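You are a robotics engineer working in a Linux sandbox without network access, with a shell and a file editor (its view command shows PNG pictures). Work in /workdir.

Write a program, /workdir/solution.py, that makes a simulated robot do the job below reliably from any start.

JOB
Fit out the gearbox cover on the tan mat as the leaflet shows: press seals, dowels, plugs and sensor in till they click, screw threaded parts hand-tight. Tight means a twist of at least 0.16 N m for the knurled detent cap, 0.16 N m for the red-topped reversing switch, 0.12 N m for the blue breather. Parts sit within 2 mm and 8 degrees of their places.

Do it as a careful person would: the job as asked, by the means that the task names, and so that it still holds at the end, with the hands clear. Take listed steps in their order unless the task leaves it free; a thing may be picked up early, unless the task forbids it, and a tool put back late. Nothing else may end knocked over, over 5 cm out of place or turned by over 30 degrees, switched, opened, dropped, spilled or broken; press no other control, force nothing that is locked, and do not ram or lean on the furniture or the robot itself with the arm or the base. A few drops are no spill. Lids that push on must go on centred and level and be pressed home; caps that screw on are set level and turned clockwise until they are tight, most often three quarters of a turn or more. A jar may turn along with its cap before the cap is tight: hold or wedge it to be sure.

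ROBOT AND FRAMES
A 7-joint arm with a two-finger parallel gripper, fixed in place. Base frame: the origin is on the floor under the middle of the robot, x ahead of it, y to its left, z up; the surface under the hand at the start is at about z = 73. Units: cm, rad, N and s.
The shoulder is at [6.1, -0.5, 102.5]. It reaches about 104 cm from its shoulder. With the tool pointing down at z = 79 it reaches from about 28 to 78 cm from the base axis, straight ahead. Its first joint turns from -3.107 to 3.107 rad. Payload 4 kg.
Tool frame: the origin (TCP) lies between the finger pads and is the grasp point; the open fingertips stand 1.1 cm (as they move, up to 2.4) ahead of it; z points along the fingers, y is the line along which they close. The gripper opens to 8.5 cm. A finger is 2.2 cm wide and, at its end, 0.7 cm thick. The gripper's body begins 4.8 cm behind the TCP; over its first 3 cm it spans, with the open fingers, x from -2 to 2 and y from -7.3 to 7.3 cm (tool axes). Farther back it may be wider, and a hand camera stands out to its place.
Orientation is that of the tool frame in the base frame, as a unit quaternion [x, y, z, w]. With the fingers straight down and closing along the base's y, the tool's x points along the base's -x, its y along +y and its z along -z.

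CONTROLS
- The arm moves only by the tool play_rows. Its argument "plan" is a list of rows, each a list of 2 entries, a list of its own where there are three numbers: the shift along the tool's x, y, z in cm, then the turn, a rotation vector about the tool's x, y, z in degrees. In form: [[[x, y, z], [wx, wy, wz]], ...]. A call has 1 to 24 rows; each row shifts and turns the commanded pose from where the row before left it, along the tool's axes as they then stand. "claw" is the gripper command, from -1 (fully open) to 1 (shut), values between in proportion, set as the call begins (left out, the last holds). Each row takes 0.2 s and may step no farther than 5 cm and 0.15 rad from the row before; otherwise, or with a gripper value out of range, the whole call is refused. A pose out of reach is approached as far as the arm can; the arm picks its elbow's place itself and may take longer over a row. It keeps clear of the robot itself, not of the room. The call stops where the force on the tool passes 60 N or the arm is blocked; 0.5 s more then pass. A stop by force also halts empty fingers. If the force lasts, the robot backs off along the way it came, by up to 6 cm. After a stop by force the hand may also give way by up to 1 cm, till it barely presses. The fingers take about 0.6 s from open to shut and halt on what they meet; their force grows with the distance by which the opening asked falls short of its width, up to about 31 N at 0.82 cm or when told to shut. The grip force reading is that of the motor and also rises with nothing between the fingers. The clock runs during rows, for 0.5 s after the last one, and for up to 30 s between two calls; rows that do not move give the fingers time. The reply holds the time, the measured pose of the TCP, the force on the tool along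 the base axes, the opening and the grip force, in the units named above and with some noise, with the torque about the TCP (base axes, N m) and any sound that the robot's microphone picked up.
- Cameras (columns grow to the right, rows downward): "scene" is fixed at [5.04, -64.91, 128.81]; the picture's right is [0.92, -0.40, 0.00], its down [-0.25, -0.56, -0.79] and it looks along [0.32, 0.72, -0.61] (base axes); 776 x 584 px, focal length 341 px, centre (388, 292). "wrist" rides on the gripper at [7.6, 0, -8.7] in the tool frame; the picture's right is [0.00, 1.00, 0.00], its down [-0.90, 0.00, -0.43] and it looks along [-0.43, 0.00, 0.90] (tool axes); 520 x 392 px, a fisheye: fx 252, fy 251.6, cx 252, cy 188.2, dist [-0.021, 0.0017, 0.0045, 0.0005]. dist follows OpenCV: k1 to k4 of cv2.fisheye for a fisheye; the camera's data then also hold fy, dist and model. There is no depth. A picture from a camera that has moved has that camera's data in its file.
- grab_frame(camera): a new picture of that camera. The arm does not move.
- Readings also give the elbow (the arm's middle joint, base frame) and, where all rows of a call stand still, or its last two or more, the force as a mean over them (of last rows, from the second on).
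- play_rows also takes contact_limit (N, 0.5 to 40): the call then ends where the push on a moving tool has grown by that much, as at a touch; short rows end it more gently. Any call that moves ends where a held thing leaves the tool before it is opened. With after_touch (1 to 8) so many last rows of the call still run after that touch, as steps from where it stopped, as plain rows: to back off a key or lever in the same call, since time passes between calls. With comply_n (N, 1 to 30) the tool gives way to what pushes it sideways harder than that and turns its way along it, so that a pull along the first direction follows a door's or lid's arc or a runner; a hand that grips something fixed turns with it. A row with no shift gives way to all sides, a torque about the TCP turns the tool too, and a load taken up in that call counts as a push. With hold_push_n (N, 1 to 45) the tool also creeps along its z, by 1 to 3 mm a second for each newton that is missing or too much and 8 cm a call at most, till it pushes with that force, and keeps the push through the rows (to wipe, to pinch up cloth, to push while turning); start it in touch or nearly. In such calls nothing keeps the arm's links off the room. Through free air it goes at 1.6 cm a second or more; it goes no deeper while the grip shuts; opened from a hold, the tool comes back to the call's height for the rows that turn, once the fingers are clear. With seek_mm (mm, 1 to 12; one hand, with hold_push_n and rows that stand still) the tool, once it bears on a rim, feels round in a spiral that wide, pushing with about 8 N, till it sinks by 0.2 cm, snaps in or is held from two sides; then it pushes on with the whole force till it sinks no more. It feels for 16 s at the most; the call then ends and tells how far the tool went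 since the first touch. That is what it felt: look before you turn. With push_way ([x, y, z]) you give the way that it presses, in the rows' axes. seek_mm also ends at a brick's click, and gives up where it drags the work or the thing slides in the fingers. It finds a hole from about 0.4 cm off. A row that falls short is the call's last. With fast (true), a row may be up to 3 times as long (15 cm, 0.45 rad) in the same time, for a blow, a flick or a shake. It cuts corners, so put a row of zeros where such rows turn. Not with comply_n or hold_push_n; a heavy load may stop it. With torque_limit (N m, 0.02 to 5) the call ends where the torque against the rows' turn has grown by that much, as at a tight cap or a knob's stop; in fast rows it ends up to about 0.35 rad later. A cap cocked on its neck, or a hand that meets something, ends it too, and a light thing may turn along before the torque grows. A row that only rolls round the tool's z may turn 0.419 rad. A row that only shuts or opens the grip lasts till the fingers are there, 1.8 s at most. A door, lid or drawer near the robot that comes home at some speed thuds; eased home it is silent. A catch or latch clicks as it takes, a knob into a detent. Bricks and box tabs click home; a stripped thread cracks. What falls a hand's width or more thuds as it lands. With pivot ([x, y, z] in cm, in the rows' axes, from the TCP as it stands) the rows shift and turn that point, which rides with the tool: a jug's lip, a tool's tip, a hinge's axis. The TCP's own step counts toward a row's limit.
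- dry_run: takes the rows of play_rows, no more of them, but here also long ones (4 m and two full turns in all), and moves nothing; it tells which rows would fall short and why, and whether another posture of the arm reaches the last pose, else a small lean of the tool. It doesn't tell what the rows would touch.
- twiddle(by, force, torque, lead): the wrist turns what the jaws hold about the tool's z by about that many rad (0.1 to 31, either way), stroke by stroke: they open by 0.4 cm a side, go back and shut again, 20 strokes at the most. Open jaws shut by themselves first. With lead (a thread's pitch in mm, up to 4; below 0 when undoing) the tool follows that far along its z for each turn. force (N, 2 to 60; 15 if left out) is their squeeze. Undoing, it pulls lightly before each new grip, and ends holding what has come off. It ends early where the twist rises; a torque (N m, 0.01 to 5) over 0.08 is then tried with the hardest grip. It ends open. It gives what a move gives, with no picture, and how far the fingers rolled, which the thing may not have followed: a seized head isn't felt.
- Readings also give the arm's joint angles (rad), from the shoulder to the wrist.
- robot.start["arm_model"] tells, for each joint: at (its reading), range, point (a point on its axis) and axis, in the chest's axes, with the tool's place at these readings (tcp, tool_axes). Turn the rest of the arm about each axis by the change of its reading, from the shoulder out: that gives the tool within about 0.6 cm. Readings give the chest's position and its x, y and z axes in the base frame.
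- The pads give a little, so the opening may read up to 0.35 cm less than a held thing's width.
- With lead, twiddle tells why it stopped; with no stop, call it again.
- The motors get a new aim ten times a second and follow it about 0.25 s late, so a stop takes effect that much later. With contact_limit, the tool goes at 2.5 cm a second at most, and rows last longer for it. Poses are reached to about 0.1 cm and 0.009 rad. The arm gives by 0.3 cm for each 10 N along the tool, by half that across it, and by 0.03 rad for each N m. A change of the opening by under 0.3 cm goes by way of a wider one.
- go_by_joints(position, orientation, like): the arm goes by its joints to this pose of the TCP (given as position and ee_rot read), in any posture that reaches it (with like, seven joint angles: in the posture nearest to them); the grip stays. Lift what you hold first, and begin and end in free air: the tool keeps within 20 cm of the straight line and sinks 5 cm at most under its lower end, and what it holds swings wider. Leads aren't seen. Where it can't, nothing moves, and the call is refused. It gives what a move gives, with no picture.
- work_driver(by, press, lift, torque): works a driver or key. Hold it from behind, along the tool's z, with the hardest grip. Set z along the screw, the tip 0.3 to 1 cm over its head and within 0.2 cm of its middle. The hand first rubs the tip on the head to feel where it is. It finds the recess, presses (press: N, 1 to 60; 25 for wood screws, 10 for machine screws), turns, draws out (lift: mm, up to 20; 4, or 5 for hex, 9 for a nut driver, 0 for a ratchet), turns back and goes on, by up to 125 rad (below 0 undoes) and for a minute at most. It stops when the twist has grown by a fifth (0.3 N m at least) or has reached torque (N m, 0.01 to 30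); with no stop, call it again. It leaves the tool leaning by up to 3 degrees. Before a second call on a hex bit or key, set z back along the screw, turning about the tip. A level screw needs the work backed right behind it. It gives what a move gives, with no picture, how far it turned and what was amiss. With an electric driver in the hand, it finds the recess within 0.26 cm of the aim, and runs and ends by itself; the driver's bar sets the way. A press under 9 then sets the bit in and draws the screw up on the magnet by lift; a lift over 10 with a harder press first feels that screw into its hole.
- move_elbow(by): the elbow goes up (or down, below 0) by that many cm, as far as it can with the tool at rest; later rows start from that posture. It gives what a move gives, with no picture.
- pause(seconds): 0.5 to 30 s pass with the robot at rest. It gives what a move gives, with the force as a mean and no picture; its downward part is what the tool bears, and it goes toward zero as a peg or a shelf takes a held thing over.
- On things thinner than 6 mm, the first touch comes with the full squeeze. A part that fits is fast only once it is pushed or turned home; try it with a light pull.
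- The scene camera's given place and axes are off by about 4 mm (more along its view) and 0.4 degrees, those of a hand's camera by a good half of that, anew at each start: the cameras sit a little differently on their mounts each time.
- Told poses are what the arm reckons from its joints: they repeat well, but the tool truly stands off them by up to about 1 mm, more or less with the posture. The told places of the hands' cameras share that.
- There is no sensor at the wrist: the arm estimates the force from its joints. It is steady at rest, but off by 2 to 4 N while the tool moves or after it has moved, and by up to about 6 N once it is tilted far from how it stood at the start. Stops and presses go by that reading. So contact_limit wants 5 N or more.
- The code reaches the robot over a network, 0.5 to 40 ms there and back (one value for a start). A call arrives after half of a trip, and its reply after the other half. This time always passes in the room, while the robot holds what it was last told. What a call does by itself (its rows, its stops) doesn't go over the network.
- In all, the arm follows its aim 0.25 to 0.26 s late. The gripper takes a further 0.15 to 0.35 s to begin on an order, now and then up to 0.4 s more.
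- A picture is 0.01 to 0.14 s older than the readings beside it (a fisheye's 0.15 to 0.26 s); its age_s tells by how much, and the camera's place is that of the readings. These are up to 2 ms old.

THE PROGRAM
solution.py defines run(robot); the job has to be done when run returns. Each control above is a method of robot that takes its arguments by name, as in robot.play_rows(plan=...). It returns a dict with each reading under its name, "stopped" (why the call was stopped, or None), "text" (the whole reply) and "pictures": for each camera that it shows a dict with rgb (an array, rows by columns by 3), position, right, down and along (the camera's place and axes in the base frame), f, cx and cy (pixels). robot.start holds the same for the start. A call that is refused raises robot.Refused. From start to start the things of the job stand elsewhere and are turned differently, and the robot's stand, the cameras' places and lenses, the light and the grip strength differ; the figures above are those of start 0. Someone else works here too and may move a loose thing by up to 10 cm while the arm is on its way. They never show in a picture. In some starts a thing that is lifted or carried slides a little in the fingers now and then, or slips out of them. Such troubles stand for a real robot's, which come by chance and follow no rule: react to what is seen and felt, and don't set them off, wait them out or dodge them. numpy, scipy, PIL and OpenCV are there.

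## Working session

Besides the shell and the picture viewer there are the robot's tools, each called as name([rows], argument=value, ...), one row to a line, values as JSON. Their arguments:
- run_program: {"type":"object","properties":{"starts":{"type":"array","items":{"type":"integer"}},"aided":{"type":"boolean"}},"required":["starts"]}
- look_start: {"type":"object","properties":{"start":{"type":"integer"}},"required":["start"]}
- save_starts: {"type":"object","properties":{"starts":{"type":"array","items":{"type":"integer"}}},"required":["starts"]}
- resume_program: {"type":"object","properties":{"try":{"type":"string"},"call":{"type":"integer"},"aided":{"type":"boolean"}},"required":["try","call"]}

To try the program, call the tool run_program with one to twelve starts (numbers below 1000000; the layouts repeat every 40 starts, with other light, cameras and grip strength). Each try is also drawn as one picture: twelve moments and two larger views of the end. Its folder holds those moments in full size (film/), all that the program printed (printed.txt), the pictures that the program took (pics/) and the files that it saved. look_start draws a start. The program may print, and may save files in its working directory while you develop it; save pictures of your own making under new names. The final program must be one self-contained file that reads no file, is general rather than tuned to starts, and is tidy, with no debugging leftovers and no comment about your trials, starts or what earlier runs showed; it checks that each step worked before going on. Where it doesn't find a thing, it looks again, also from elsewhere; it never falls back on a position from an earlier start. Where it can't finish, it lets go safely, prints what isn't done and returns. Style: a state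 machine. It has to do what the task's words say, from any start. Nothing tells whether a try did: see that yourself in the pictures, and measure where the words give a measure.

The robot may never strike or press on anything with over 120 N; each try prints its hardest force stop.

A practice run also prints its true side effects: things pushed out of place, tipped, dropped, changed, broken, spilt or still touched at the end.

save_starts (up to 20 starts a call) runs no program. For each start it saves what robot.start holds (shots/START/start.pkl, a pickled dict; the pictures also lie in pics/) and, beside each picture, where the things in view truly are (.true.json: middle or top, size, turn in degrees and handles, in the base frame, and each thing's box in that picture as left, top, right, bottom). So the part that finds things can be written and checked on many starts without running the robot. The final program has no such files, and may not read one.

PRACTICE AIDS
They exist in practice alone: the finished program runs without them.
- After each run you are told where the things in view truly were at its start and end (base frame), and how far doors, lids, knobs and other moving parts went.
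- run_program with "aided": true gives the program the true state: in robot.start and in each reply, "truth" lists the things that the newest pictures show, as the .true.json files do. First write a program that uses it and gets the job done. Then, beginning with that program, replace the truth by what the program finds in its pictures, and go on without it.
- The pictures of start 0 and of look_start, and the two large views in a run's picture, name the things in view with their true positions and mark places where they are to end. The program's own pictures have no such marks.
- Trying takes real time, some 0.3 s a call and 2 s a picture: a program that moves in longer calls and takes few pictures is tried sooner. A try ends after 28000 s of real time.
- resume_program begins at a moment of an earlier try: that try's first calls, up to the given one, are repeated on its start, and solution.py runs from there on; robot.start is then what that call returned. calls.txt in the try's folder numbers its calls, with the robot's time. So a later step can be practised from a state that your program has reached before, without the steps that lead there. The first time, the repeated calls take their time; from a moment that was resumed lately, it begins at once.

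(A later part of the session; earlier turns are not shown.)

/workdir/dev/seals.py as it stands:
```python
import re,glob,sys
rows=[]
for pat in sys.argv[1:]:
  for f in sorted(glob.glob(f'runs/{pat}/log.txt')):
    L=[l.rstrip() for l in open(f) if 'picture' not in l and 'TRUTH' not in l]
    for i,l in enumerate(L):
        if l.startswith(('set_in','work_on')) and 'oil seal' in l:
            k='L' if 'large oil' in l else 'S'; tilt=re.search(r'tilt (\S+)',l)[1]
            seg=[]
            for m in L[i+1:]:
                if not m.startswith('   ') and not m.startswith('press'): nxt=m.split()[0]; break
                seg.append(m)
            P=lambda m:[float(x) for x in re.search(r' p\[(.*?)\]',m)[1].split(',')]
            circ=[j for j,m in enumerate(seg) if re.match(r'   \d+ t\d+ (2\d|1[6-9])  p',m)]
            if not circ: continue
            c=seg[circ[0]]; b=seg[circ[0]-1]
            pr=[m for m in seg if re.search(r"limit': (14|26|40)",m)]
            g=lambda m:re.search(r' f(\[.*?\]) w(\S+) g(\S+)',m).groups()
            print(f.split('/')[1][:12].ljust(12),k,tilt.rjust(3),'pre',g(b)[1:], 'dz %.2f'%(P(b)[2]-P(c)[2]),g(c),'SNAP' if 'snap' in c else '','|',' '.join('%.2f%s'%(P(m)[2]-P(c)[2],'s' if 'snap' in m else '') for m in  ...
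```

```bash
cd /workdir; cat src/20_world.py src/40_plan.py
```

```text
# ---------------------------------------------------------------- the parts

# A part is a stack of convex prisms on its own z axis, with its foot at the origin.
# The marks are discs on a prism's upper and lower face, as (radius, look).
Prism = namedtuple("Prism", "outline low high wall face above below", defaults=[(), ()])
CIRCLE = ring(20)[:, :2]


class Kind:
    """A kind of part.

    Width is what the jaws close on, hold the fingertips' height above the foot, flats the
    angle between the ways in which the jaws can close, rests the slopes of its axis when it lies.
    It counts as upside down where its edges fit better that way by more than the turnover factor.
    """

    def __init__(self, name, stack, width=0.0, hold=0.0, flats=0.0, rests=(0.0,), turnover=None):
        self.name, self.stack, self.length = name, stack, stack[-1].high
        self.width, self.hold, self.flats, self.rests, self.turnover = width, hold, flats, rests, turnover
        self.waist = next(prism for prism in stack if prism.high > hold)
        self.head = max((self.waist.low + self.waist.high) / 2, min(1.45, self.length - 0.6))
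        self.reversible = len(stack) == 1 and stack[0].above == stack[0].below
        self.looks = {look for prism in stack for look in (prism.wall, prism.face, *dict(prism.above).values())}


def drum(radius, *rest):
    return Prism(radius * CIRCLE, *rest)


def block(xs, ys, low, high, wall, face):
    corners = [(xs[0], ys[0]), (xs[1], ys[0]), (xs[1], ys[1]), (xs[0], ys[1])]
    return Prism(np.array(corners), low, high, wall, face)


def bearing(name, radius, height, hole):
    marks = (radius - 0.28, "cage"), (hole + 0.28, "steel"), (hole, "hole")
    return Kind(name, [drum(radius, 0, height, "mirror", "steel", marks, marks)], 2 * radius, 0.75)


def seal(name, radius, height, hole, look):
    above, below = [(hole, "hole")], [(radius - 0.4, look), (hole, "hole")]
    return Kind(name, [drum(radius, 0, height, look, look, above, below)], 2 * radius, 0.4, turnover=1.17)


EAR = np.vstack([1.2 * ring(20)[:11] @ turn_z(np.pi / 2).T,
                 0.7 * ring(12)[:7] @ turn_z(-np.pi / 2).T + [2.1, 0, 0]])[:, :2]
LARGE_BEARING = bearing("large ball bearing", 2.35, 1.5, 1.2)
SMALL_BEARING = bearing("small ball bearing", 1.75, 1.4, 0.8)
LARGE_SEAL = seal("large oil seal", 2.85, 1.2, 1.15, "brown")
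SMALL_SEAL = seal("small oil seal", 2.25, 1.1, 0.85, "black")
PLUNGER = Kind("detent plunger",
               [drum(0.73, 0, 1.1, "mirror", "steel"), drum(0.41, 1.1, 3.8, "stem", "steel")],
               0.82, 2.55, rests=(-0.12,))
SPRING = Kind("green detent spring",
              [drum(0.7, 0, 2.6, "green", "green", [(0.45, "hole")], [(0.45, "hole")])], 1.42, 1.55)
CAP = Kind("knurled detent cap",
           [drum(1.53, 0, 2.7, "knurl", "brass", [], [(1.15, "brass")])], 3.08, 1.2, turnover=1.45)
BREATHER = Kind("blue breather",
                [drum(0.55, 0, 1.1, "stem", "steel"), drum(0.85, 1.1, 1.95, "stem", "steel"),
                 drum(1.25, 1.95, 3.15, "blue", "blue"), drum(0.8, 3.15, 3.4, "blue", "blue")],
                2.48, 2.0, rests=(0.0, 0.35))
SWITCH = Kind("red-topped reversing switch",
              [drum(0.8, 0, 0.9, "stem", "steel"),
               Prism(1.56 * ring(6)[:, :2], 0.9, 2.2, "mirror", "steel"),
               drum(0.9, 2.2, 3.3, "red", "red")],
              2.68, 1.15, flats=np.pi / 3, rests=(0.0, -0.33, 0.72))
SENSOR = Kind("black speed sensor",
              [drum(0.8, 0, 1.7, "black", "black"), Prism(EAR, 1.7, 2.1, "black", "black"),
               block((-0.75, 0.75), (-0.9, 0.9), 2.1, 3.6, "black", "black"),
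               block((-0.5, 0.5), (-0.7, 0.7), 3.6, 4.4, "grey", "grey")],
              1.65, 2.4, flats=np.pi / 2, rests=(-0.14,))
DOWEL = Kind("hollow dowel", [drum(0.7, 0, 2.2, "black", "black")], 1.4, 1.3)
PLUG = Kind("yellow port plug",
            [drum(1.0, 0, 0.85, "yellow", "yellow"), drum(1.5, 0.85, 1.7, "yellow", "yellow", [(1.22, "cup")])],
            2.96, 0.92, rests=(0.0, 0.6), turnover=0.92)


class Part:
    """A part where it was seen: the middle of its foot, and its axes as columns."""

    def __init__(self, kind, foot, axes=np.eye(3), score=0.0, shown=0.0):
        self.kind, self.foot, self.axes = kind, np.array(foot, float), axes
        self.score, self.shown = score, shown
        self.middle = self.foot + axes[:, 2] * kind.length / 2
        self.corners = np.vstack([self.place(p.outline, z) for p in kind.stack for z in (p.low, p.high)])
        self.floor = self.corners[:, 2].min()
        self.on_mat = abs(self.floor - TABLE) < 1e-3
        self.standing = self.on_mat and axes[2, 2] > 0.999
        (x, y), radius = cv2.minEnclosingCircle(self.corners[:, :2].astype(np.float32))
        self.post = x, y, radius, self.corners[:, 2].max()

    def place(self, outline, z):
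        return self.foot + np.c_[outline, np.full(len(outline), z)] @ self.axes.T

    def moved(self, shift, score=0.0, shown=0.0):
        return Part(self.kind, self.foot + shift, self.axes, score, shown)

    def flipped(self):
        return Part(self.kind, 2 * self.middle - self.foot, self.axes * [1, -1, -1], self.score, self.shown)

    def girth(self, way):
        """How wide it is along a direction where the jaws take it."""
        return np.ptp(self.place(self.kind.waist.outline, 0.0) @ way)

    def turned(self, angle, pivot):
        return Part(self.kind, pivot + turn_z(angle) @ (self.foot - pivot), turn_z(angle) @ self.axes)


# ---------------------------------------------------------------- the station

# Fixed things in the cover's frame, as x range, y range and top.
PLATE = ((-9.2, 9.2), (-15.2, 15.2), 73.7)
CASTING = ((-8.0, 8.0), (-14.2, 14.2), 76.2)
RACK = ((-8.0, 9.5), (-22.4, -18.8), 74.5)
SURROUNDINGS = (((-40.0, 40.0), (-120.0, -39.0), 84.0), ((33.0, 60.0), (-120.0, 120.0), 200.0),
                ((9.0, 32.0), (50.0, 120.0), 100.0))
MAT = ((-21.5, 31.5), (-36.0, 35.9))
OTHER_MAT = ((-21.5, 31.5), (37.9, 120.0))
BENCH = ((-22.4, 32.4), (-36.9, 49.0))
LEAFLET_HALF, LEAFLET_DEPTH, LEAFLET_TOP, LEAFLET_LEAN = 21.0, 19.3, 99.5, np.radians(30)


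def inside(points, xs, ys, margin=0.0):
    return ((points[..., 0] > xs[0] + margin) & (points[..., 0] < xs[1] - margin)
            & (points[..., 1] > ys[0] + margin) & (points[..., 1] < ys[1] - margin))


class Solid:
    """A box that stands on the table, its front leaning back by an angle."""

    def __init__(self, frame, xs, ys, top, lean=0.0):
        normals = np.array([[-np.cos(lean), 0, np.sin(lean)], [1, 0, 0], [0, -1, 0], [0, 1, 0], [0, 0, 1]])
        corners = np.array([[xs[0], ys[0], TABLE], [xs[1], ys[1], top]])[[0, 1, 0, 1, 1]]
        self.normals = normals @ frame.axes.T
        self.offsets = (self.normals * frame.to_base(corners)).sum(1)

    def gap(self, points, stretch=1.0):
        """Signed distance, in which height above the top counts by the stretch."""
        off = points @ self.normals.T - self.offsets
        off[..., -1] *= stretch
        return np.linalg.norm(np.maximum(off, 0), axis=-1) + np.minimum(off.max(-1), 0)

    def hides(self, eye, points, margin=0.0):
        """Whether it stands between the eye and the points."""
        enter, leave = 0.0, 1.0
        for normal, offset in zip(self.normals, self.offsets + margin):
            along = (points - eye) @ normal + 1e-9
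            share = (offset - eye @ normal) / along
            enter = np.maximum(enter, np.where(along < 0, share, 0))
            leave = np.minimum(leave, np.where(along > 0, share, 1))
        return enter < leave


def post_gap(points, x, y, radius, top, stretch):
    """Signed distance from an upright cylinder."""
    side, above = np.hypot(points[..., 0] - x, points[..., 1] - y) - radius, (points[..., 2] - top) * stretch
    return np.hypot(np.maximum(side, 0), np.maximum(above, 0)) + np.minimum(np.maximum(side, above), 0)


def hand_points(opening):
    """The hand as balls in the tool frame: their middles and radii."""
    fingers = np.vstack([box_points(*box, 1.1) for box in finger_boxes(opening)])
    swing = 0.58 - np.arcsin((opening / 2 - 0.57) / 5.75)
    joints = np.array([[opening / 2 + 2.55, fingertip(opening) - 5.1],
                       [3.06 + 3.17 * np.cos(swing), -8.35 + 3.17 * np.sin(swing)], [3.06, -8.35]])
    links = np.vstack([np.linspace(joints[0], joints[1], 6), np.linspace(joints[1], joints[2], 4)])
    balls = [(x, side * y, z, 0.7) for x in (-0.75, 0.75) for side in (-1, 1) for y, z in links]
    balls += [(x, y, z, 1.3) for x in (-0.8, 0.8) for y in (-2.4, -0.8, 0.8, 2.4) for z in (-5.9, -7.5)]
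    balls += [(0, 0, z, 4.6) for z in (-12, -15, -19, -24, -29, -33)]
    balls += [(x, y, -9.6, 2.2) for x in (4.5, 7.8) for y in (-0.8, 0.8)]
    balls += [(5.6, y, -17.5, 2.4) for y in (-3, 0, 3)]
    balls = np.vstack([np.c_[fingers, np.zeros(len(fingers))], balls])
    return balls[:, :3], balls[:, 3]


def in_base(poses, points):
    """Points of the tool frame at each of the poses."""
    return np.array([pose.point + points @ tool_axes(pose.heading, pose.tilt).T for pose in poses])


def densely(poses):
    """The path through the poses in short steps that the arm can reach."""
    path = []
    for a, b in zip(poses, poses[1:]):
        turn = np.hypot(b.heading - a.heading, b.tilt - a.tilt)
        count = int(np.ceil(max(np.linalg.norm(b.point - a.point) / 2.0, turn / 0.06) - 1e-6))
        path += [within_reach(between(a, b, (i + 1) / count)) for i in range(count)]
    return path


class Station:
    """What is known of the room: the cover, the leaflet, the other mat's kit, and loose and fitted parts.

    Shunned are the poses that have failed in this step, missed the parts that were not where they seemed.
    """

    def __init__(self, cover):
        self.cover = cover
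        self.fixtures = [Solid(cover, *box) for box in (PLATE, CASTING, RACK)]
        self.surroundings = [Solid(cover, *box) for box in SURROUNDINGS]
        self.bosses = [Part(Kind(name, [drum(bore.boss, 0, bore.rim - CASTING[2], "steel", "steel")]),
                            at_height(bore_centre(cover, name), CASTING[2])) for name, bore in BORES.items()]
        self.loose, self.fitted, self.shunned, self.missed = [], [], [], []
        self.place_leaflet(10.5, 0.0, 0.0, LEAFLET_HALF + 11)
        self.place_foreign([], OTHER_MAT[1][0] + 3)

    def place_leaflet(self, x, y, angle, half=LEAFLET_HALF):
        frame = Frame(*self.cover.to_base([x, y, 0])[:2], self.cover.angle + angle)
        self.leaflet = Solid(frame, (0, LEAFLET_DEPTH), (-half, half), LEAFLET_TOP, LEAFLET_LEAN)

    def place_foreign(self, things, known_to=BENCH[1][1]):
        """The other mat's things as far as they are known; the rest of it is kept clear of as a whole."""
        self.foreign = things
        self.unknown = Solid(self.cover, OTHER_MAT[0], (known_to, OTHER_MAT[1][1]), TABLE + 3.5)

    def can_hold(self, part):
        """Whether a part could be where it seems to be."""
        def kinds_there(others):
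            return [other.kind for other in others if np.linalg.norm(other.middle - part.middle) < 1.3]

        return (inside(self.cover.to_local(part.middle), *BENCH)
                and all(solid.gap(part.middle) > 0 for solid in (self.leaflet, self.fixtures[1], self.unknown))
                and not kinds_there(self.loose + self.fitted) and kinds_there(self.missed).count(part.kind) < 2)

    def at_bore(self, name):
        """A bore's boss and the parts that are in it."""
        centre = bore_centre(self.cover, name)
        return [part for part in self.bosses + self.fitted if np.linalg.norm((part.foot - centre)[:2]) < 0.5]

    def gap(self, points, skip=(), stretch=1.0):
        """Distance of points from all that stands on the table."""
        solids = self.fixtures + self.surroundings + [self.leaflet, self.unknown]
        gaps = [solid.gap(points, stretch) for solid in solids]
        posts = [part.post for part in self.bosses + self.loose + self.fitted + self.foreign if part not in skip]
        low = points[..., 2].min()
        return np.min(gaps + [post_gap(points, *post, stretch) for post in posts if post[3] > low - 4], 0)

    def room(self, poses, opening, skip=(), stretch=4.0):
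        """For each pose, the hand's distance from the nearest thing.

        Heights are known better than places, so that under the fingers counts by the stretch.
        """
        middles, radii = hand_points(opening)
        points, sharp = in_base(poses, middles), radii == 0
        gaps = self.gap(points, skip, np.where(sharp, stretch, 1))
        return (np.minimum(gaps, (points[..., 2] - TABLE) * np.where(sharp, 6, 1)) - radii).min(1)

    def viewpoint(self, target, distance, swivel=0.0):
        """A free pose from which the camera looks down at a point as steeply as it can."""
        eye, sight = np.array([7.6, 0, -8.7]), np.array([-0.21, 0, 0.978])
        options = []
        for farther in (0, 5, 10, 16):
            for off in np.radians(np.arange(-90, 91, 15)):
                for tilt in np.radians(np.arange(0, 49, 6)):
                    heading = bearing_of(target) + swivel + off
                    point = target - tool_axes(heading, tilt) @ (eye + (distance + farther) * sight)
                    pose = Pose(point, heading, tilt)
                    if reachable(pose):
                        options.append((abs(tilt - 0.2) + 0.3 * abs(off) + 0.05 * farther, pose))
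        options.sort(key=lambda option: option[0])
        return next((pose for _, pose in options if self.room([pose], FULL_OPENING)[0] > 2.5), None)

    def route(self, start, goal, opening, load=None):
        """A path to the goal over the things in between, as low as is safe.

        The load is the held part's corners in the tool frame.
        """
        def room(poses):
            gaps = self.room(poses, opening, stretch=1.0)
            return gaps if load is None else np.minimum(gaps, self.gap(in_base(poses, load)).min(1))

        ends = room([start, goal]) - 0.1
        front = [self.cover.to_base([min(x, -2.0), y, 0])
                 for x, y, _ in (self.cover.to_local(pose.point) for pose in (start, goal))]
        detours = [[], front[:1], front[1:], front]
        lowest = min(start.point[2], goal.point[2])
        if np.linalg.norm((goal.point - start.point)[:2]) > 8:
            hanging = hand_points(opening)[0] if load is None else load
            drop = max(pose.point[2] - in_base([pose], hanging)[..., 2].min() for pose in (start, goal))
            lowest = max(lowest, TABLE + (5 if load is None else 3) + drop)
        best = (-np.inf, [])
        for lift, detour in ((lift, d) for lift in np.arange(0, 30, 1.5) for d in detours[:1 + 3 * (lift > 7)]):
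            height = lowest + lift
            stops = [start.point] + detour + [goal.point]
            way = np.r_[0, np.cumsum([np.linalg.norm((b - a)[:2]) + 1e-3 for a, b in zip(stops, stops[1:])])]
            poses = [between(start, goal, share) for share in way / way[-1]]
            poses = [pose._replace(point=at_height(stop, max(height, pose.point[2])))
                     for pose, stop in zip(poses, stops)]
            path = densely([start] + poses + [goal]) or [goal]
            need = [end + 0.25 * np.linalg.norm([via.point - pose.point for via in path], axis=1)
                    for end, pose in zip(ends, (start, goal))]
            spare = (room(path) - np.minimum(np.minimum(*need), 1.0)).min()
            if spare >= 0:
                return path
            best = max(best, (spare, path), key=lambda option: option[0])
        return best[1]


# ---------------------------------------------------------------- grips and placings

# Heights of the part's foot: where it meets its bore, where it stops when it is set in, and
# where it ends. The twist is asked of a threaded part, well above what counts as tight.
Step = namedtuple("Step", "kind bore entry set seat finish twist", defaults=[0.0])
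STEPS = (
    Step(LARGE_BEARING, "large", 76.94, 76.2, 76.2, "slip"),
    Step(SMALL_BEARING, "small", 76.94, 76.2, 76.2, "slip"),
    Step(LARGE_SEAL, "large", 77.7, 77.15, 76.94, "click"),
    Step(SMALL_SEAL, "small", 77.6, 77.1, 76.94, "click"),
    Step(PLUNGER, "detent", 78.54, 76.2, 76.2, "slip"),
    Step(SPRING, "detent", 80.0, 77.25, 77.25, "slip"),
    Step(CAP, "detent", 80.0, 78.3, 77.8, "screw", 0.22),
    Step(BREATHER, "vent", 78.23, 77.6, 77.1, "screw", 0.17),
    Step(SWITCH, "switch", 77.62, 77.2, 76.7, "screw", 0.22),
    Step(SENSOR, "sensor", 78.02, 76.7, 76.41, "click"),
    Step(DOWEL, "dowel 1", 77.33, 76.5, 76.2, "click"),
    Step(DOWEL, "dowel 2", 77.33, 76.5, 76.2, "click"),
    Step(PLUG, "port 1", 77.23, 76.7, 76.4, "click"),
    Step(PLUG, "port 2", 77.23, 76.7, 76.4, "click"),
    Step(PLUG, "port 3", 77.23, 76.7, 76.4, "click"),
)
SOFT = (LARGE_SEAL, SMALL_SEAL)
STAND_OFF = 6.0
SWIVELS = np.radians(np.arange(-135, 136, 15))
SKEWS = np.radians([0, -10, 10, -20, 20])
UPRIGHT_TILTS = np.radians(np.r_[-12:18:3, 18:71:4])
LEANING_TILTS = np.radians(np.arange(-40, 61, 5))
TILT_RANGE = np.radians([-42, 68])
TIPPING_RANGE = np.radians([-55, 80])

# The width is what the jaws close on; the part is given as it will be once they have.
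# With a final grip it can go straight into its bore.
Grip = namedtuple("Grip", "cost pose opening width part final", defaults=[False])


def azimuth(way):
    return np.arctan2(way[1], way[0])


def backed(pose, distance):
    return shifted(pose, -distance * tool_axes(pose.heading, pose.tilt)[:, 2])


def headings_at(point, angle=None, spacing=2 * np.pi):
    """Headings that the wrist can take at a point: all, or those at a spacing from an angle."""
    bearing = bearing_of(point)
    if angle is None:
        return bearing + SWIVELS
    return bearing + wrap(angle - bearing + np.arange(0, 6.2, spacing))


def cramp(room):
    """What it costs to work with so little room."""
    return 12 * np.maximum(0.8 - room, 0) ** 2 + 0.15 * np.maximum(2.0 - room, 0)


def strain(pose):
    """What it costs to swivel the hand, and to tilt it out of the arm's plane."""
    swivel = pose.heading - bearing_of(pose.point)
    return 0.2 * abs(swivel) + 0.8 * abs(pose.tilt * np.sin(swivel))


def tips_at(point, width, heading, tilt, floor):
    """The pose with the fingertips round a point; leaning, their lower corner stays off the floor."""
    inset = 0.5 * np.clip(tilt / 0.35, -1, 1)
    dip = (1.1 - abs(inset)) * abs(np.sin(tilt))
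    point = at_height(point, max(point[2] + dip / 2, floor + 0.17 + dip))
    return Pose(point - tool_axes(heading, tilt) @ [-inset, 0, fingertip(width)], heading, tilt)


def lowest_point(pose, opening):
    """How low the hand reaches, with a margin."""
    middles, radii = hand_points(opening)
    return (in_base([pose], middles)[0, :, 2] - radii - np.where(radii, 0.5, 0.17)).min()


class Held:
    """A part in the tool's frame."""

    def __init__(self, part, pose, width):
        axes = tool_axes(pose.heading, pose.tilt)
        self.kind, self.part = part.kind, Part(part.kind, (part.foot - pose.point) @ axes, axes.T @ part.axes)
        axis = part.axes[:, 2]
        self.crosswise = abs(self.part.axes[1, 2]) < 0.3
        self.tilt, self.width = pose.tilt, width
        self.slope = np.arctan2(axis[2], axis @ flat(pose.heading))

    def centre(self):
        """The closing jaws have brought its axis between them."""
        self.part = self.part.moved([0, -self.part.middle[1], 0])

    def tilt_for(self, slope):
        """The tool's tilt that gives the part's axis this slope."""
        return TILT_RANGE.mean() + wrap(self.tilt + slope - self.slope - TILT_RANGE.mean())

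    def at(self, pose):
        axes = tool_axes(pose.heading, pose.tilt)
        return Part(self.kind, pose.point + axes @ self.part.foot, axes @ self.part.axes)

    def pose_for(self, foot, heading, tilt):
        return Pose(foot - tool_axes(heading, tilt) @ self.part.foot, heading, tilt)

    def resting_tilt(self):
        """The tilt for setting it down as near to standing as the hand can, and a rank for what is left to do."""
        if not self.crosswise:
            return self.tilt, 2.5
        ends = (np.pi / 2, -np.pi / 2) if self.kind.reversible else (np.pi / 2,)
        tilts = [(wanted, np.clip(wanted, *TILT_RANGE)) for wanted in map(self.tilt_for, ends)]
        wanted, tilt = min(tilts, key=lambda pair: 10 * abs(pair[0] - pair[1]) + abs(pair[0]))
        if abs(wanted - tilt) > 0.5 and (wanted > 0 or self.kind in SOFT):
            tilt = np.clip(wanted, *TIPPING_RANGE)
        left = abs(wanted - tilt)
        falls_back = self.kind in SOFT and left > 1.15
        return tilt, 0.5 * (left > 0) + left + falls_back


def least_tilt(point):
    """The tilt that the tool needs to have its fingertips at a point."""
    poses = (tips_at(point, 1.0, bearing_of(point), tilt, TABLE) for tilt in np.radians(np.arange(0, 60)))
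    return next((pose.tilt for pose in poses if reachable(pose)), np.pi / 3)


def needed_tilt(station, step):
    """The tilt that the tool needs to bring a part over its bore."""
    return least_tilt(at_height(bore_centre(station.cover, step.bore), step.entry + 0.6 + step.kind.hold))


def placing(station, held, step, stretch=0.0):
    """The best pose that sets the held part into its bore, or None if it needs a new grip."""
    tilt = held.tilt_for(np.pi / 2)
    if not held.crosswise or abs(tilt) > needed_tilt(station, step) + (0.04 if step.finish == "screw" else 0.15):
        return None
    foot = at_height(bore_centre(station.cover, step.bore), step.set)
    headings = headings_at(foot)
    if held.kind is SENSOR:
        ear = azimuth(held.at(Pose(foot, 0.0, tilt)).axes[:, 0])
        headings = headings_at(foot, station.cover.angle + np.pi - ear)
    poses = [held.pose_for(foot, heading, tilt) for heading in headings]
    poses = [pose for pose in poses
             if reachable(pose, stretch) and reachable(shifted(pose, (step.entry - step.set) * UP), stretch)]
    if not poses:
        return None
    room = station.room(poses, held.width + 0.7, station.at_bore(step.bore))
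    costs = cramp(room) + [strain(pose) for pose in poses]
    return poses[costs.argmin()] if room[costs.argmin()] > 0.1 else None


def holds(part):
    """The ways to take a part, as (point for the fingertips, width, heading, skew, risk).

    Jaws that are skew to the part's flats or length turn it as they close.
    """
    kind, axis = part.kind, part.axes[:, 2]
    head, turn = part.foot + axis * kind.head, azimuth(part.axes[:, 0])
    if axis[2] > 0.97:
        heights = [kind.hold] if part.standing else [kind.hold, max(kind.hold, kind.length - 0.5)]
        ways = [(part.foot + height * axis, kind.width, turn, kind.flats, risk) for risk, height in enumerate(heights)]
    elif axis[2] < -0.97:
        ways = [(head - 0.4 * UP, kind.width, turn, kind.flats, 0)]
    else:
        width = part.girth(flat(azimuth(axis) + np.pi / 2))
        ways = [(head - depth * UP, width, azimuth(axis), np.pi, risk) for depth, risk in ((1.0, 0), (0.4, 3))]
    if abs(axis[2]) < 0.5:
        ways += [(part.middle + share * kind.width * UP, kind.length, azimuth(axis) + np.pi / 2, np.pi, risk)
                 for share, risk in ((-0.3, 0), (0.1, 2))]
    for point, width, angle, spacing, risk in ways:
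        for skew in SKEWS if spacing else [0.0]:
            for heading in headings_at(point, angle + skew, spacing) if spacing else headings_at(point):
                yield point, width, heading, skew, risk


def shunning(station, pose):
    """What a pose costs for being like those that have failed."""
    return 3 * sum(np.linalg.norm(pose.point - other.point) < 2 and abs(pose.heading - other.heading) < 0.3
                   and abs(pose.tilt - other.tilt) < 0.3 for other in station.shunned)


def best_grip(station, part, step):
    """The grip that has room and brings the part nearest to its bore, or None."""
    options = []
    tilts = np.r_[needed_tilt(station, step), UPRIGHT_TILTS] if part.standing else LEANING_TILTS
    for point, width, heading, skew, risk in holds(part):
        taken = part.turned(skew, point)
        for pose in (tips_at(point, width, heading, tilt, part.floor) for tilt in tilts):
            if reachable(pose) and reachable(backed(pose, STAND_OFF)):
                tilt, rank = Held(taken, pose, width).resting_tilt()
                cost = (2.5 * rank + abs(pose.tilt) + abs(tilt) + 0.5 * (tilt < -0.5) + 3 * abs(skew) + risk
                        + strain(pose) + shunning(station, pose))
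                grip = Grip(cost, pose, width + 2.2 * abs(skew), width, taken, part.standing)
                options.append(grip)
                options += [grip._replace(cost=cost + 1.5, pose=shifted(pose, aside * flat(heading)), final=False)
                            for aside in (-0.75, 0.75)]
    best = None
    for grip in sorted(options, key=lambda grip: grip.cost):
        if best and grip.cost > best.cost:
            break
        if station.room([grip.pose], grip.width, [part])[0] <= 0:
            continue
        way = [backed(grip.pose, distance) for distance in (0, 2, 4, STAND_OFF)] + [shifted(grip.pose, 2 * UP)]
        shut = station.room(way, grip.width, [part]).min()
        final = grip.final and shut > 0 and bool(placing(station, Held(grip.part, grip.pose, grip.width), step))
        for play, risk in ((1.5, 0.0), (0.7, 0.4)):
            room = min(shut, station.room(way, grip.opening + play, [part]).min())
            cost = grip.cost + (not final) + risk + cramp(room)
            if room > 0 and not (best and cost > best.cost):
                best = grip._replace(cost=cost, opening=grip.opening + play, final=final)
    return best


def resting_place(station, held, near):
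    """The pose that sets the held part down on a free spot of the mat within easy reach."""
    tilt, rank = held.resting_tilt()
    xs, ys = (MAT[0][0] + 4, 9), (MAT[1][0] + 4, MAT[1][1] - 3)
    spots = station.cover.to_base(box_points(xs, ys, (TABLE, TABLE), 1.5)[::2])
    free = np.min([station.gap(spots + height * UP) for height in (0.5, 4)], 0)
    out = np.linalg.norm((spots - SHOULDER)[:, :2], axis=1)
    costs = (0.02 * np.linalg.norm(spots - near, axis=1) + 0.25 * np.maximum(6.5 + min(2 * rank, 2) - free, 0)
             + 0.2 * np.maximum(out - (52 if rank else 66), 0) + 0.2 * np.maximum((44 if rank else 36) - out, 0))
    best = (np.inf, None)
    for cost, spot in sorted(zip(costs, spots), key=lambda option: option[0])[:150]:
        if cost > best[0]:
            break
        poses = []
        for heading in headings_at(spot)[::2]:
            part = held.at(Pose(np.zeros(3), heading, tilt))
            poses.append(Pose(spot - at_height(part.middle, part.floor), heading, tilt))
        poses = [shifted(pose, max(TABLE - lowest_point(pose, held.width), 0) * UP) for pose in poses]
        for pose in (pose for pose in poses if reachable(pose) and reachable(backed(pose, STAND_OFF))):
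            room = station.room([pose, backed(pose, 3)], held.width + 1.2).min()
            total = cost + cramp(room) + strain(pose)
            best = min(best, (total, pose), key=lambda option: option[0])
    return best[1]


def best_sweep(station, part):
    """Where the shut fingers come down beside a part and the shift that pushes it into the open, or None."""
    outline, options = part.corners + 0.3 * UP, []
    tight = min(station.gap(outline, [part], 10).min(), 0.2) - 0.3
    for way in ring(16):
        for length in (3, 6, 10):
            gaps = station.gap(outline + np.arange(1, length + 0.5)[:, None, None] * way, [part], 10).min(1)
            end = part.middle + way * length
            if gaps.min() > tight and inside(station.cover.to_local(end), *BENCH, 4):
                nearer = np.linalg.norm(part.middle - SHOULDER) - np.linalg.norm(end - SHOULDER)
                options.append((min(gaps[-1], 5) + 0.2 * nearer - 0.15 * length, way, length))
    for _, way, length in sorted(options, key=lambda option: -option[0]):
        behind = ((part.middle - part.corners) @ way).max() + 1.5
        start = at_height(part.middle - behind * way, max(part.floor, part.middle[2] - 0.8))
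        poses = [tips_at(start + aside * np.cross(UP, way), 0.0, heading, tilt, start[2])
                 for aside in (0.0, -0.6, 0.6) for heading in headings_at(start)
                 for tilt in np.radians([0, 20, 40, 60])]
        paths = [[shifted(pose, 2.5 * UP)] + [shifted(pose, way * at) for at in np.linspace(0, length + 0.6, 5)]
                 for pose in poses if not shunning(station, pose)]
        paths = [path for path in paths if all(map(reachable, path))]
        if paths:
            room = np.min([station.room(poses, 0.0, [part]) for poses in zip(*paths)], 0)
            best = np.argmin(cramp(room) + [0.5 * path[1].tilt + strain(path[1]) for path in paths])
            if room[best] > 0:
                return paths[best][1], way * (length + 0.6)
    return None


def working_pose(station, point, opening, bore):
    """The steepest pose with room that has the fingertips at a point over a bore."""
    tilt = least_tilt(point)
    poses = [Pose(point - tool_axes(heading, tilt)[:, 2] * fingertip(opening), heading, tilt)
             for heading in headings_at(point)]
    poses = [pose for pose in poses if reachable(pose)] or [poses[len(poses) // 2]]
    room = station.room(poses, opening, station.at_bore(bore))
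    return poses[np.argmin(cramp(room) + [strain(pose) for pose in poses])]
```

```bash
cd /workdir; ls runs/023_start253/ runs/023_start253/pics | head -60; cat dev/vlib.py | head -60
```

```text
runs/023_start253/:
calls.txt
data.pkl
film
film.png
log.txt
pics
printed.txt
solution.py

runs/023_start253/pics:
000_scene.json
000_scene.png
000_wrist.json
000_wrist.png
005_wrist.json
005_wrist.png
008_wrist.json
008_wrist.png
010_wrist.json
010_wrist.png
013_wrist.json
013_wrist.png
015_wrist.json
015_wrist.png
018_wrist.json
018_wrist.png
020_wrist.json
020_wrist.png
023_wrist.json
023_wrist.png
025_wrist.json
025_wrist.png
027_wrist.json
027_wrist.png
030_wrist.json
030_wrist.png
033_wrist.json
033_wrist.png
047_wrist.json
047_wrist.png
050_wrist.json
050_wrist.png
053_wrist.json
053_wrist.png
055_wrist.json
055_wrist.png
058_wrist.json
058_wrist.png
060_wrist.json
060_wrist.png
063_wrist.json
063_wrist.png
069_wrist.json
069_wrist.png
096_wrist.json
096_wrist.png
114_wrist.json
114_wrist.png
140_wrist.json
import pickle,glob,types,sys,time
exec(''.join(open(f).read() for f in sorted(glob.glob('/workdir/src/[1234]*.py'))))
K={t.kind.name:t.kind for t in STEPS}; KINDS=list(K.values())
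def load_run(path):
    d=pickle.load(open(path+'/data.pkl','rb')); st=Station(Frame(*d['cover'])); V=[]
    for x in d['D']:
        v=View(x['pic'],types.SimpleNamespace(point=x['point'],axes=x['axes'],opening=x['opening'],pose=x.get("pose") and Pose(*x["pose"])),d['mount']); v.tag=x['tag']; v.truth=x['truth']; V.append(v)
    return st,V
def true_part(t):
    k=K[t['name']]; c=np.array(t['centre']); yaw=np.radians(t['yaw'])
    if t['tilt']>12: return None
    foot=at_height(c,t['foot_top_z'][0])
    if k is SENSOR:
        foot=foot+0.8*flat(yaw+np.pi/2); yaw-=np.pi/2
    return Part(k,foot,turn_z(yaw))
def true_parts(v): return [p for p in (true_part(t) for t in v.truth if t['name'] in K) if p is not None]
def save(f,im): cv2.imwrite(f,np.ascontiguousarray(np.clip(im,0,255).astype(np.uint8)[...,::-1]))
def grid(ims,n):
    ims=list(ims)+[ims[0]*0]*(-len(ims)%n)
    return np.vstack([np.hstack(ims[i:i+n]) for i in range(0,len(ims),n)])
RUNS=sorted(glob.glob('/workdir/runs/00[89]_start*'))
def load_scenes(path):
    d=pickle.load(open(path+'/data.pkl','rb')); st,V=load_run(path)
    if 'leaflet' not in d:
        c,m,e=fit_cover(V[:9],st.cover,d['mount']); d['cover']=(*c.origin[:2],c.angle); d['mount']=m; st=Station(c)
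        d['leaflet']=find_leaflet([Scene(v,st) for v in V[:9]],c); pickle.dump(d,open(path+'/data.pkl','wb')); st,V=load_run(path)
    st.place_leaflet(*d['leaflet'])
    return st,[Scene(v,st) for v in V]
def outline(im,view,part,col=(255,0,255),corner=0,scale=1):
    c=np.zeros(im.shape[:2],np.uint8); paint(c,view,part,corner,scale)
    e=(c!=cv2.erode(c,np.ones((2,2),np.uint8))); im[e]=col
def crop(view,part,n=44,scale=3,parts=None):
    c=(view.project(part.middle)-n).round().astype(int)
    im=cv2.resize(window(view.rgb,c,(2*n,2*n)),None,fx=scale,fy=scale,interpolation=cv2.INTER_CUBIC)
    im=im*min(3,190/max(1,np.percentile(im[...,0],70)))
    for p in ([part] if parts is None else parts): outline(im,view,p,(255,0,255),c,scale)
    return im
import json
C=pickle.load(open('/workdir/dev/covers.pkl','rb'))
C[19]=(65.2,22.7,np.pi/4)
def layout(s):
    T=[]
    for cam in ('scene','wrist'):
        t=json.load(open(f'/workdir/shots/{s}/pics/000_{cam}.true.json')); t=t if isinstance(t,list) else t['things']
        T+=[x for x in t if 'centre' in x and not any(x['name']==y['name'] and x['centre']==y['centre'] for y in T)]
    if s not in C: return None
    x,y,a=C[s]; d,l=turn_z(-a)[:2,:2]@[x,y]; d=52.2+5*round((d-52.2)/5); l=5*round(l/5); x,y=turn_z(a)[:2,:2]@[d,l]
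    st=Station(Frame(x,y,a)); lf=[t for t in T if 'leaflet' in t['name']]
    if lf:
        t=lf[0]; b=np.radians(t['yaw']+90); f=st.cover.to_local(np.array(t['centre'])-flat(b)*9.65); st.place_leaflet(f[0],f[1],wrap(b-a))
    else: st.place_leaflet(11.5,0,0)
    for t in T:
        if t['name'] not in K: continue
        p=true_part(t)
        if p is None:
            k=K[t['name']]; ax=np.diag([1.,-1,-1]) if t['tilt']>170 else Rotation.from_euler('ZYZ',[{4:-0.6,19:2.46,28:2.36}[s],np.pi/2-k.rests[-1],0]).as_matrix()
            p=resting(k,at_height(t['centre'],TABLE),ax)
        st.loose.append(p)
    return st
def load_pic(run,i):
```

```bash
cd /workdir; sed -n 60,200p dev/vlib.py; python dev/seals.py '023_*'; cat dev/trace.py; cat dev/drop.py
```

```text
def load_pic(run,i):
    """Station as it was known at picture i of a traced run, and the picture's view."""
    d=pickle.load(open(f'/workdir/runs/{run}/data.pkl','rb')); st=Station(Frame(*d['cover'])); st.place_leaflet(*d['leaflet'])
    if i>=1000: i=min(range(len(d['D'])),key=lambda k:abs(d['D'][k]['n']-(i-1000)))
    x=d['D'][i]; st.loose=[Part(K[n],f,a) for n,f,a in x['loose'] or []]; st.fitted=[Part(K[n],f,a) for n,f,a in x['fitted'] or []]
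    v=View(x['pic'],types.SimpleNamespace(point=x['point'],axes=x['axes'],opening=x['opening'],pose=x.get("pose") and Pose(*x["pose"])),d['mount']); v.tag=x['tag']; v.truth=x['truth']; v.x=x; v.i=i
    return st,v
def bright(v,k=1.0): return cv2.resize(v.rgb*min(2.5,200/np.percentile(v.rgb,88)),None,fx=k,fy=k,interpolation=cv2.INTER_CUBIC)
def traced(run,tags):
    """Yields (station, view) for the pictures of a traced run that were taken in these states."""
    d=pickle.load(open(run+'/data.pkl','rb'))
    for i,x in enumerate(d['D']):
        if x['tag'] not in tags: continue
        st=Station(Frame(*d['cover'])); st.place_leaflet(*d['leaflet'])
        st.loose=[Part(K[n],f,a) for n,f,a in x['loose'] or []]; st.fitted=[Part(K[n],f,a) for n,f,a in x['fitted'] or []]
        v=View(x['pic'],types.SimpleNamespace(point=x['point'],axes=x['axes'],opening=x['opening'],pose=x.get("pose") and Pose(*x["pose"])),d['mount']); v.tag=x['tag']; v.truth=x['truth']; v.x=x; v.i=i
        yield st,v
def grounds(st,S):
    v=S.view; H,W=v.grey.shape
    local=st.cover.to_local(v.on_level(np.stack(np.meshgrid(np.arange(W),np.arange(H)),-1),TABLE))
    return local,{"mat":inside(local,*MAT,0.3),"bench":~inside(local,*MAT,-0.3)&inside(local,*BENCH,0.4),"beyond":~inside(local,*BENCH,-0.4)&inside(local,*BENCH,-2.5)}
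def unpack(o):
    x=o['x']; st=Station(Frame(*o['cover'])); st.place_leaflet(*o['leaflet']); c=np.array(o['t']['centre'])
    st.loose=[p for p in (Part(K[n],f,a) for n,f,a in x['loose'] or []) if np.linalg.norm(p.middle-c)>1.5]; st.fitted=[Part(K[n],f,a) for n,f,a in x['fitted'] or []]
    v=View(x['pic'],types.SimpleNamespace(point=x['point'],axes=x['axes'],opening=x['opening'],pose=None),o['mount'])
    s=Scene(v,st); s.explain(st.loose); return st,s,c
def search_at(run,n):
    """The station, kind, true place and scenes (2 round + 5 compared) of the first search after call n."""
    d=pickle.load(open(f'/workdir/runs/{run}/data.pkl','rb')); D=d['D']
    i=next(i for i,x in enumerate(D) if x['n']>n and x['tag']=='search')
    mk=lambda x: View(x['pic'],types.SimpleNamespace(point=x['point'],axes=x['axes'],opening=x['opening'],pose=Pose(*x['pose'])),d['mount'])
    x=D[i]; st=Station(Frame(*d['cover'])); st.place_leaflet(*d['leaflet'])
    st.loose=[Part(K[m],f,a) for m,f,a in x['loose']]; st.fitted=[Part(K[m],f,a) for m,f,a in x['fitted']]
    bare=[mk(y) for y in D if y['tag']=='survey'][:5]; k=K[x['step'][0]]
    sc=[Scene(mk(y),st) for y in D[i:i+2]]+[Scene(mk(y),st,b) for y,b in zip(D[i+2:i+7],bare)]
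    T=[t for y in D[i:i+7] for t in y['truth'] if t['name']==k.name and all(np.linalg.norm(p.middle-t['centre'])>1.2 for p in st.loose+st.fitted if p.kind is k)]
    return st,k,(T[0] if T else None),sc
023_start227 L  -0 pre ('5.2', '1.5') dz 0.29 ('[-2, 1, 2]', '5.2', '3.8')  | 0.67s done
023_start227 S   0 pre ('4.0', '1.5') dz 0.51 ('[-1, -1, 1]', '4.0', '1.7')  | 1.22 1.09 0.60s done
023_start230 L   0 pre ('5.24', '1.8') dz 0.34 ('[3, -4, 2]', '5.48', '14.2')  | 0.49s done
023_start230 S   1 pre ('3.97', '1.7') dz 0.47 ('[1, -3, 3]', '4.0', '2.2')  | 0.59s done
023_start233 L   0 pre ('5.11', '0.9') dz 0.60 ('[0, 1, -1]', '5.11', '1.6')  | 0.79s done
023_start233 S  -0 pre ('3.98', '1.3') dz 0.37 ('[0, 1, 2]', '4.06', '3.8')  | 0.57s done
023_start238 L   0 pre ('5.17', '0.3') dz 0.44 ('[-2, -1, 1]', '5.27', '2.6')  | 0.52s done
023_start238 S   0 pre ('3.94', '1.1') dz 0.48 ('[0, 1, 1]', '4.08', '4.0')  | 0.67s done
023_start239 L  -0 pre ('5.16', '1.9') dz 0.45 ('[0, -1, 2]', '5.12', '1.6')  | 0.62s done
023_start239 S  -1 pre ('3.96', '1.6') dz 0.35 ('[2, 2, 1]', '4.2', '17.7')  | 0.43s done
023_start244 L   0 pre ('5.25', '1.2') dz 0.37 ('[-4, 4, 3]', '5.37', '9.6')  | 0.73s done
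023_start244 S  -0 pre ('4.0', '1.8') dz 0.37 ('[-3, 5, 4]', '4.03', '4.1')  | 0.61s done
023_start249 L   0 pre ('5.22', '1.2') dz 0.49 ('[0, 2, 0]', '5.33', '6.7')  | 1.32 0.78s done
023_start249 S   0 pre ('3.96', '1.5') dz 0.46 ('[0, -1, 1]', '3.96', '1.1')  | 0.65s done
023_start253 S  -0 pre ('4.0', '1.3') dz 0.37 ('[0, 4, 2]', '3.96', '2.2')  | 0.47s done
023_start258 L   6 pre ('5.2', '1.4') dz 0.40 ('[-2, 2, 0]', '5.32', '8.7')  | 0.56s done
023_start258 S   0 pre ('3.96', '1.5') dz 0.44 ('[0, 0, 0]', '3.96', '1.0')  | 0.49s done
023_start259 L   0 pre ('5.2', '1.9') dz 0.47 ('[-1, -1, -1]', '5.07', '0.8')  | 0.82s done
023_start259 S  -0 pre ('3.93', '1.0') dz 0.44 ('[-2, -2, -1]', '3.95', '1.7')  | 0.56s done
023_start260 L   3 pre ('5.19', '1.4') dz 0.40 ('[-1, 1, -1]', '5.28', '4.3')  | 0.68s done
023_start260 S   0 pre ('4.0', '1.4') dz 0.55 ('[-4, -1, 2]', '4.24', '10.1')  | 0.59s done
023_start262 L   0 pre ('5.11', '1.1') dz 0.36 ('[-2, 2, 2]', '5.21', '2.9')  | 0.69s done
023_start262 S  -0 pre ('3.91', '1.5') dz 0.40 ('[-2, 0, 1]', '3.95', '2.7')  | 0.54s done


# ---- development tracing (not part of the final program)
import pickle as _pk, time as _tm, traceback as _tb
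_LOG = open('log.txt', 'w', buffering=1); _PICS = []
def _log(*a): print(*a, file=_LOG)
class _Spy:
    def __init__(s, robot): s.r = robot; s.start = robot.start; s.Refused = robot.Refused; s.n = 0; s.job = None; s.t = 0; s.all = {}
    def __getattr__(s, name):
        f = getattr(s.r, name)
        def call(**k):
            s.n += 1; o = f(**k); s.t = o.get('t', s.t)
            if name == 'grab_frame':
                j = s.job; _PICS.append(dict(tag=j.state, n=s.n, pic=o['pictures']['wrist'], point=j.arm.point, axes=j.arm.axes, pose=tuple(j.arm.pose), opening=j.arm.opening, truth=o.get('truth'), step=j.step and (j.step.kind.name, j.step.bore),
                    loose=j.station and [(p.kind.name, p.foot, p.axes) for p in j.station.loose], fitted=j.station and [(p.kind.name, p.foot, p.axes) for p in j.station.fitted], held=j.held and (j.held.part.foot, j.held.part.axes)))
                _log(f'   {s.n} picture {len(_PICS)-1}'); s.truth = o.get('truth'); s.all.update({(t['name'], tuple(np.round(t['centre']))): t for t in s.truth or [] if 'centre' in t})
            else:
                extra = [l for l in o['text'].split('\n') if l.startswith(('heard', 'stopped', 'the tool went', 'fingers rolled', 'strokes'))]
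                opts = {a: (round(b, 2) if isinstance(b, float) else b) for a, b in k.items() if a not in ('plan', 'like', 'position', 'orientation', 'push_way')}
                _log(f"   {s.n} t{s.t:.0f} {name if name != 'play_rows' else len(k['plan'])} {opts or ''} p{o['position']} f{np.round(o['contact_force']).astype(int).tolist()} w{o['grip_width']} g{o['grip_force']:.1f} {' | '.join(extra).replace('the force on the tool changed by as much as was asked; the commanded pose now lies on the row', 'TOUCH#').split('#')[0][:170]}")
            return o
        return call
def _truth(job, spy, tag):
    if 'truth' not in spy.start or not job.step: return
    job.look(); ts = [t for t in spy.truth if t['name'] == job.step.kind.name]
    if not ts: _log('  TRUTH', tag, 'unseen'); return
    t = min(ts, key=lambda t: np.linalg.norm(np.array(t['centre']) - job.arm.point)); c = np.array(t['centre'])
    if job.step.kind is SENSOR: c = c + 0.8 * flat(np.radians(t['yaw'] + 90))
    s = f"  TRUTH {tag} {t['centre']} yaw {t['yaw']} tilt {t['tilt']} z {t['foot_top_z']} from bore {np.round((c - bore_centre(job.station.cover, job.step.bore))[:2], 2)}"
    if job.held: s += f" in hand off {np.round((c - job.held.at(job.arm.pose).middle) @ job.arm.axes, 2)}"
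    _log(s)
def _run(self):
    spy = self.robot; spy.job = self; state = self.find_cover; last = None
    try:
        while state:
            self.state = state.__name__; t = _tm.process_time()
            a = self.arm; _log(f"{self.state} {self.step.kind.name + '/' + self.step.bore if self.step else ''} sw {np.degrees(a.pose.heading - bearing_of(a.point)):.0f} tilt {np.degrees(a.pose.tilt):.0f} j {np.round(a.joints, 1).tolist()}")
            if self.state in TRUTH_AT: _truth(self, spy, self.state)
            if self.state == 'choose' and last in ('search', 'inspect') and 'truth' in spy.start: _log('  TRUE', [(t['centre'], t['tilt']) for t in spy.all.values() if t['name'] == self.step.kind.name])
            if self.state in ('search', 'inspect'): spy.all = {}
            last = self.state
            if self.state == 'pick': _log(f'  part {self.part.foot.round(2)} axis {self.part.axes[:, 2].round(2)} q {self.part.score / max(self.part.shown, 1):.2f} grip cost {self.grip.cost:.2f} w {self.grip.width} open {self.grip.opening:.1f} tilt {np.degrees(self.grip.pose.tilt):.0f}')
            n = len(self.undone)
            try: state = state()
            except Exception as fault: _log('REFUSED', _tb.format_exc()); state = self.recover(fault)
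            if len(self.undone) > n: _log('GAVE UP', self.undone[-1][1])
            if self.state in ('survey', 'search', 'inspect') and self.station: _log('  missing', [k.name for k in self.missing()], 'odd', [(p.kind.name[:12], p.middle.round(1).tolist(), p.axes[:, 2].round(2).tolist(), round(p.score), round(p.shown)) for p in self.station.loose if not p.standing])
    except Exception:
        _log(_tb.format_exc()); raise
    finally:
        st = self.station
        _pk.dump(dict(D=_PICS, cover=st and (*st.cover.origin[:2], st.cover.angle), mount=self.mount, leaflet=st and st.leaflet_place), open('data.pkl', 'wb'))
TRUTH_AT = ('carry', 'set_down', 'set_in', 'press', 'done', 'lost', 'retake', 'take_out')
Job.run = _run
_place = Station.place_leaflet
def _pl(self, x, y, angle, half=LEAFLET_HALF): self.leaflet_place = x, y, angle, half; _place(self, x, y, angle, half)
Station.place_leaflet = _pl
def run(robot):
    Job(_Spy(robot)).run()


# ---- development: drops parts on purpose, to practise the rescue (not part of the final program)
DROP_SHARE = 0.5
_plain = dict(next_step=Job.next_step, carry=Job.carry, set_down=Job.set_down, best_grip=best_grip)
def next_step(self):
    global UPRIGHT_TILTS
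    if not hasattr(self, 'rng'): self.rng = np.random.default_rng(int(np.asarray(self.robot.start['pictures']['wrist']['rgb']).sum()) % 100000)
    self.drop = None
    if self.todo:
        k = self.todo[0].kind
        if k in (CAP, PLUG, LARGE_SEAL, SMALL_SEAL, SWITCH) and self.rng.random() < 0.3: self.drop = 'flip'
        elif self.rng.random() < DROP_SHARE: self.drop = self.rng.choice(['cover', 'cover', 'mat'])
    _G['flip'] = self.drop == 'flip'
    return _plain['next_step'](self)
_G = {}
def best_grip(station, part, step):
    global UPRIGHT_TILTS, needed_tilt
    if _G.get('flip') and part.standing:
        keep = UPRIGHT_TILTS, needed_tilt
        UPRIGHT_TILTS = np.radians([-40, -35, -30]); needed_tilt = lambda *a: -0.7
        g = _plain['best_grip'](station, part, step); UPRIGHT_TILTS, needed_tilt = keep
        if g: return g
    return _plain['best_grip'](station, part, step)
def _drop(self):
    how, self.drop, st, rng, arm = self.drop, None, self.station, self.rng, self.arm
    _G['flip'] = False
    for _ in range(3000):
        if how == 'cover': p = st.cover.to_base([rng.uniform(-9, 7), rng.uniform(-16, 15), 0]); tilt = rng.uniform(0, 0.5)
        else:
            p = st.cover.to_base([rng.uniform(-16, 5), rng.uniform(-28, 28), 0]); tilt = 1.35 if how == 'flip' else rng.uniform(0.3, 1.2)
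            if st.gap(at_height(p, 74)[None])[0] < 4 or not 40 < np.linalg.norm((p - SHOULDER)[:2]) < 80: continue
        for z in np.arange(76, 86, 0.5):
            pose = Pose(at_height(p, z), bearing_of(p) + rng.uniform(-0.2, 0.2), tilt)
            c = self.held.at(pose).corners
            if reachable(pose) and st.room([pose], self.held.width + 2, stretch=1.0)[0] > 0.8 and min(st.gap(c).min(), c[:, 2].min() - TABLE) > 1.0: break
        else: continue
        break
    _log(f'  DROP {how} at {pose.point.round(1)} local {st.cover.to_local(pose.point).round(1)} tilt {np.degrees(pose.tilt):.0f}')
    self.travel(pose)
    arm.wait(4, opening=self.held.width + 2)
    arm.go(within_reach(shifted(arm.pose, 2 * UP)))
    return self.lost
def carry(self): return _drop(self) if self.drop else _plain['carry'](self)
def set_down(self): return _drop(self) if self.drop else _plain['set_down'](self)
Job.next_step, Job.carry, Job.set_down = next_step, carry, set_down
```

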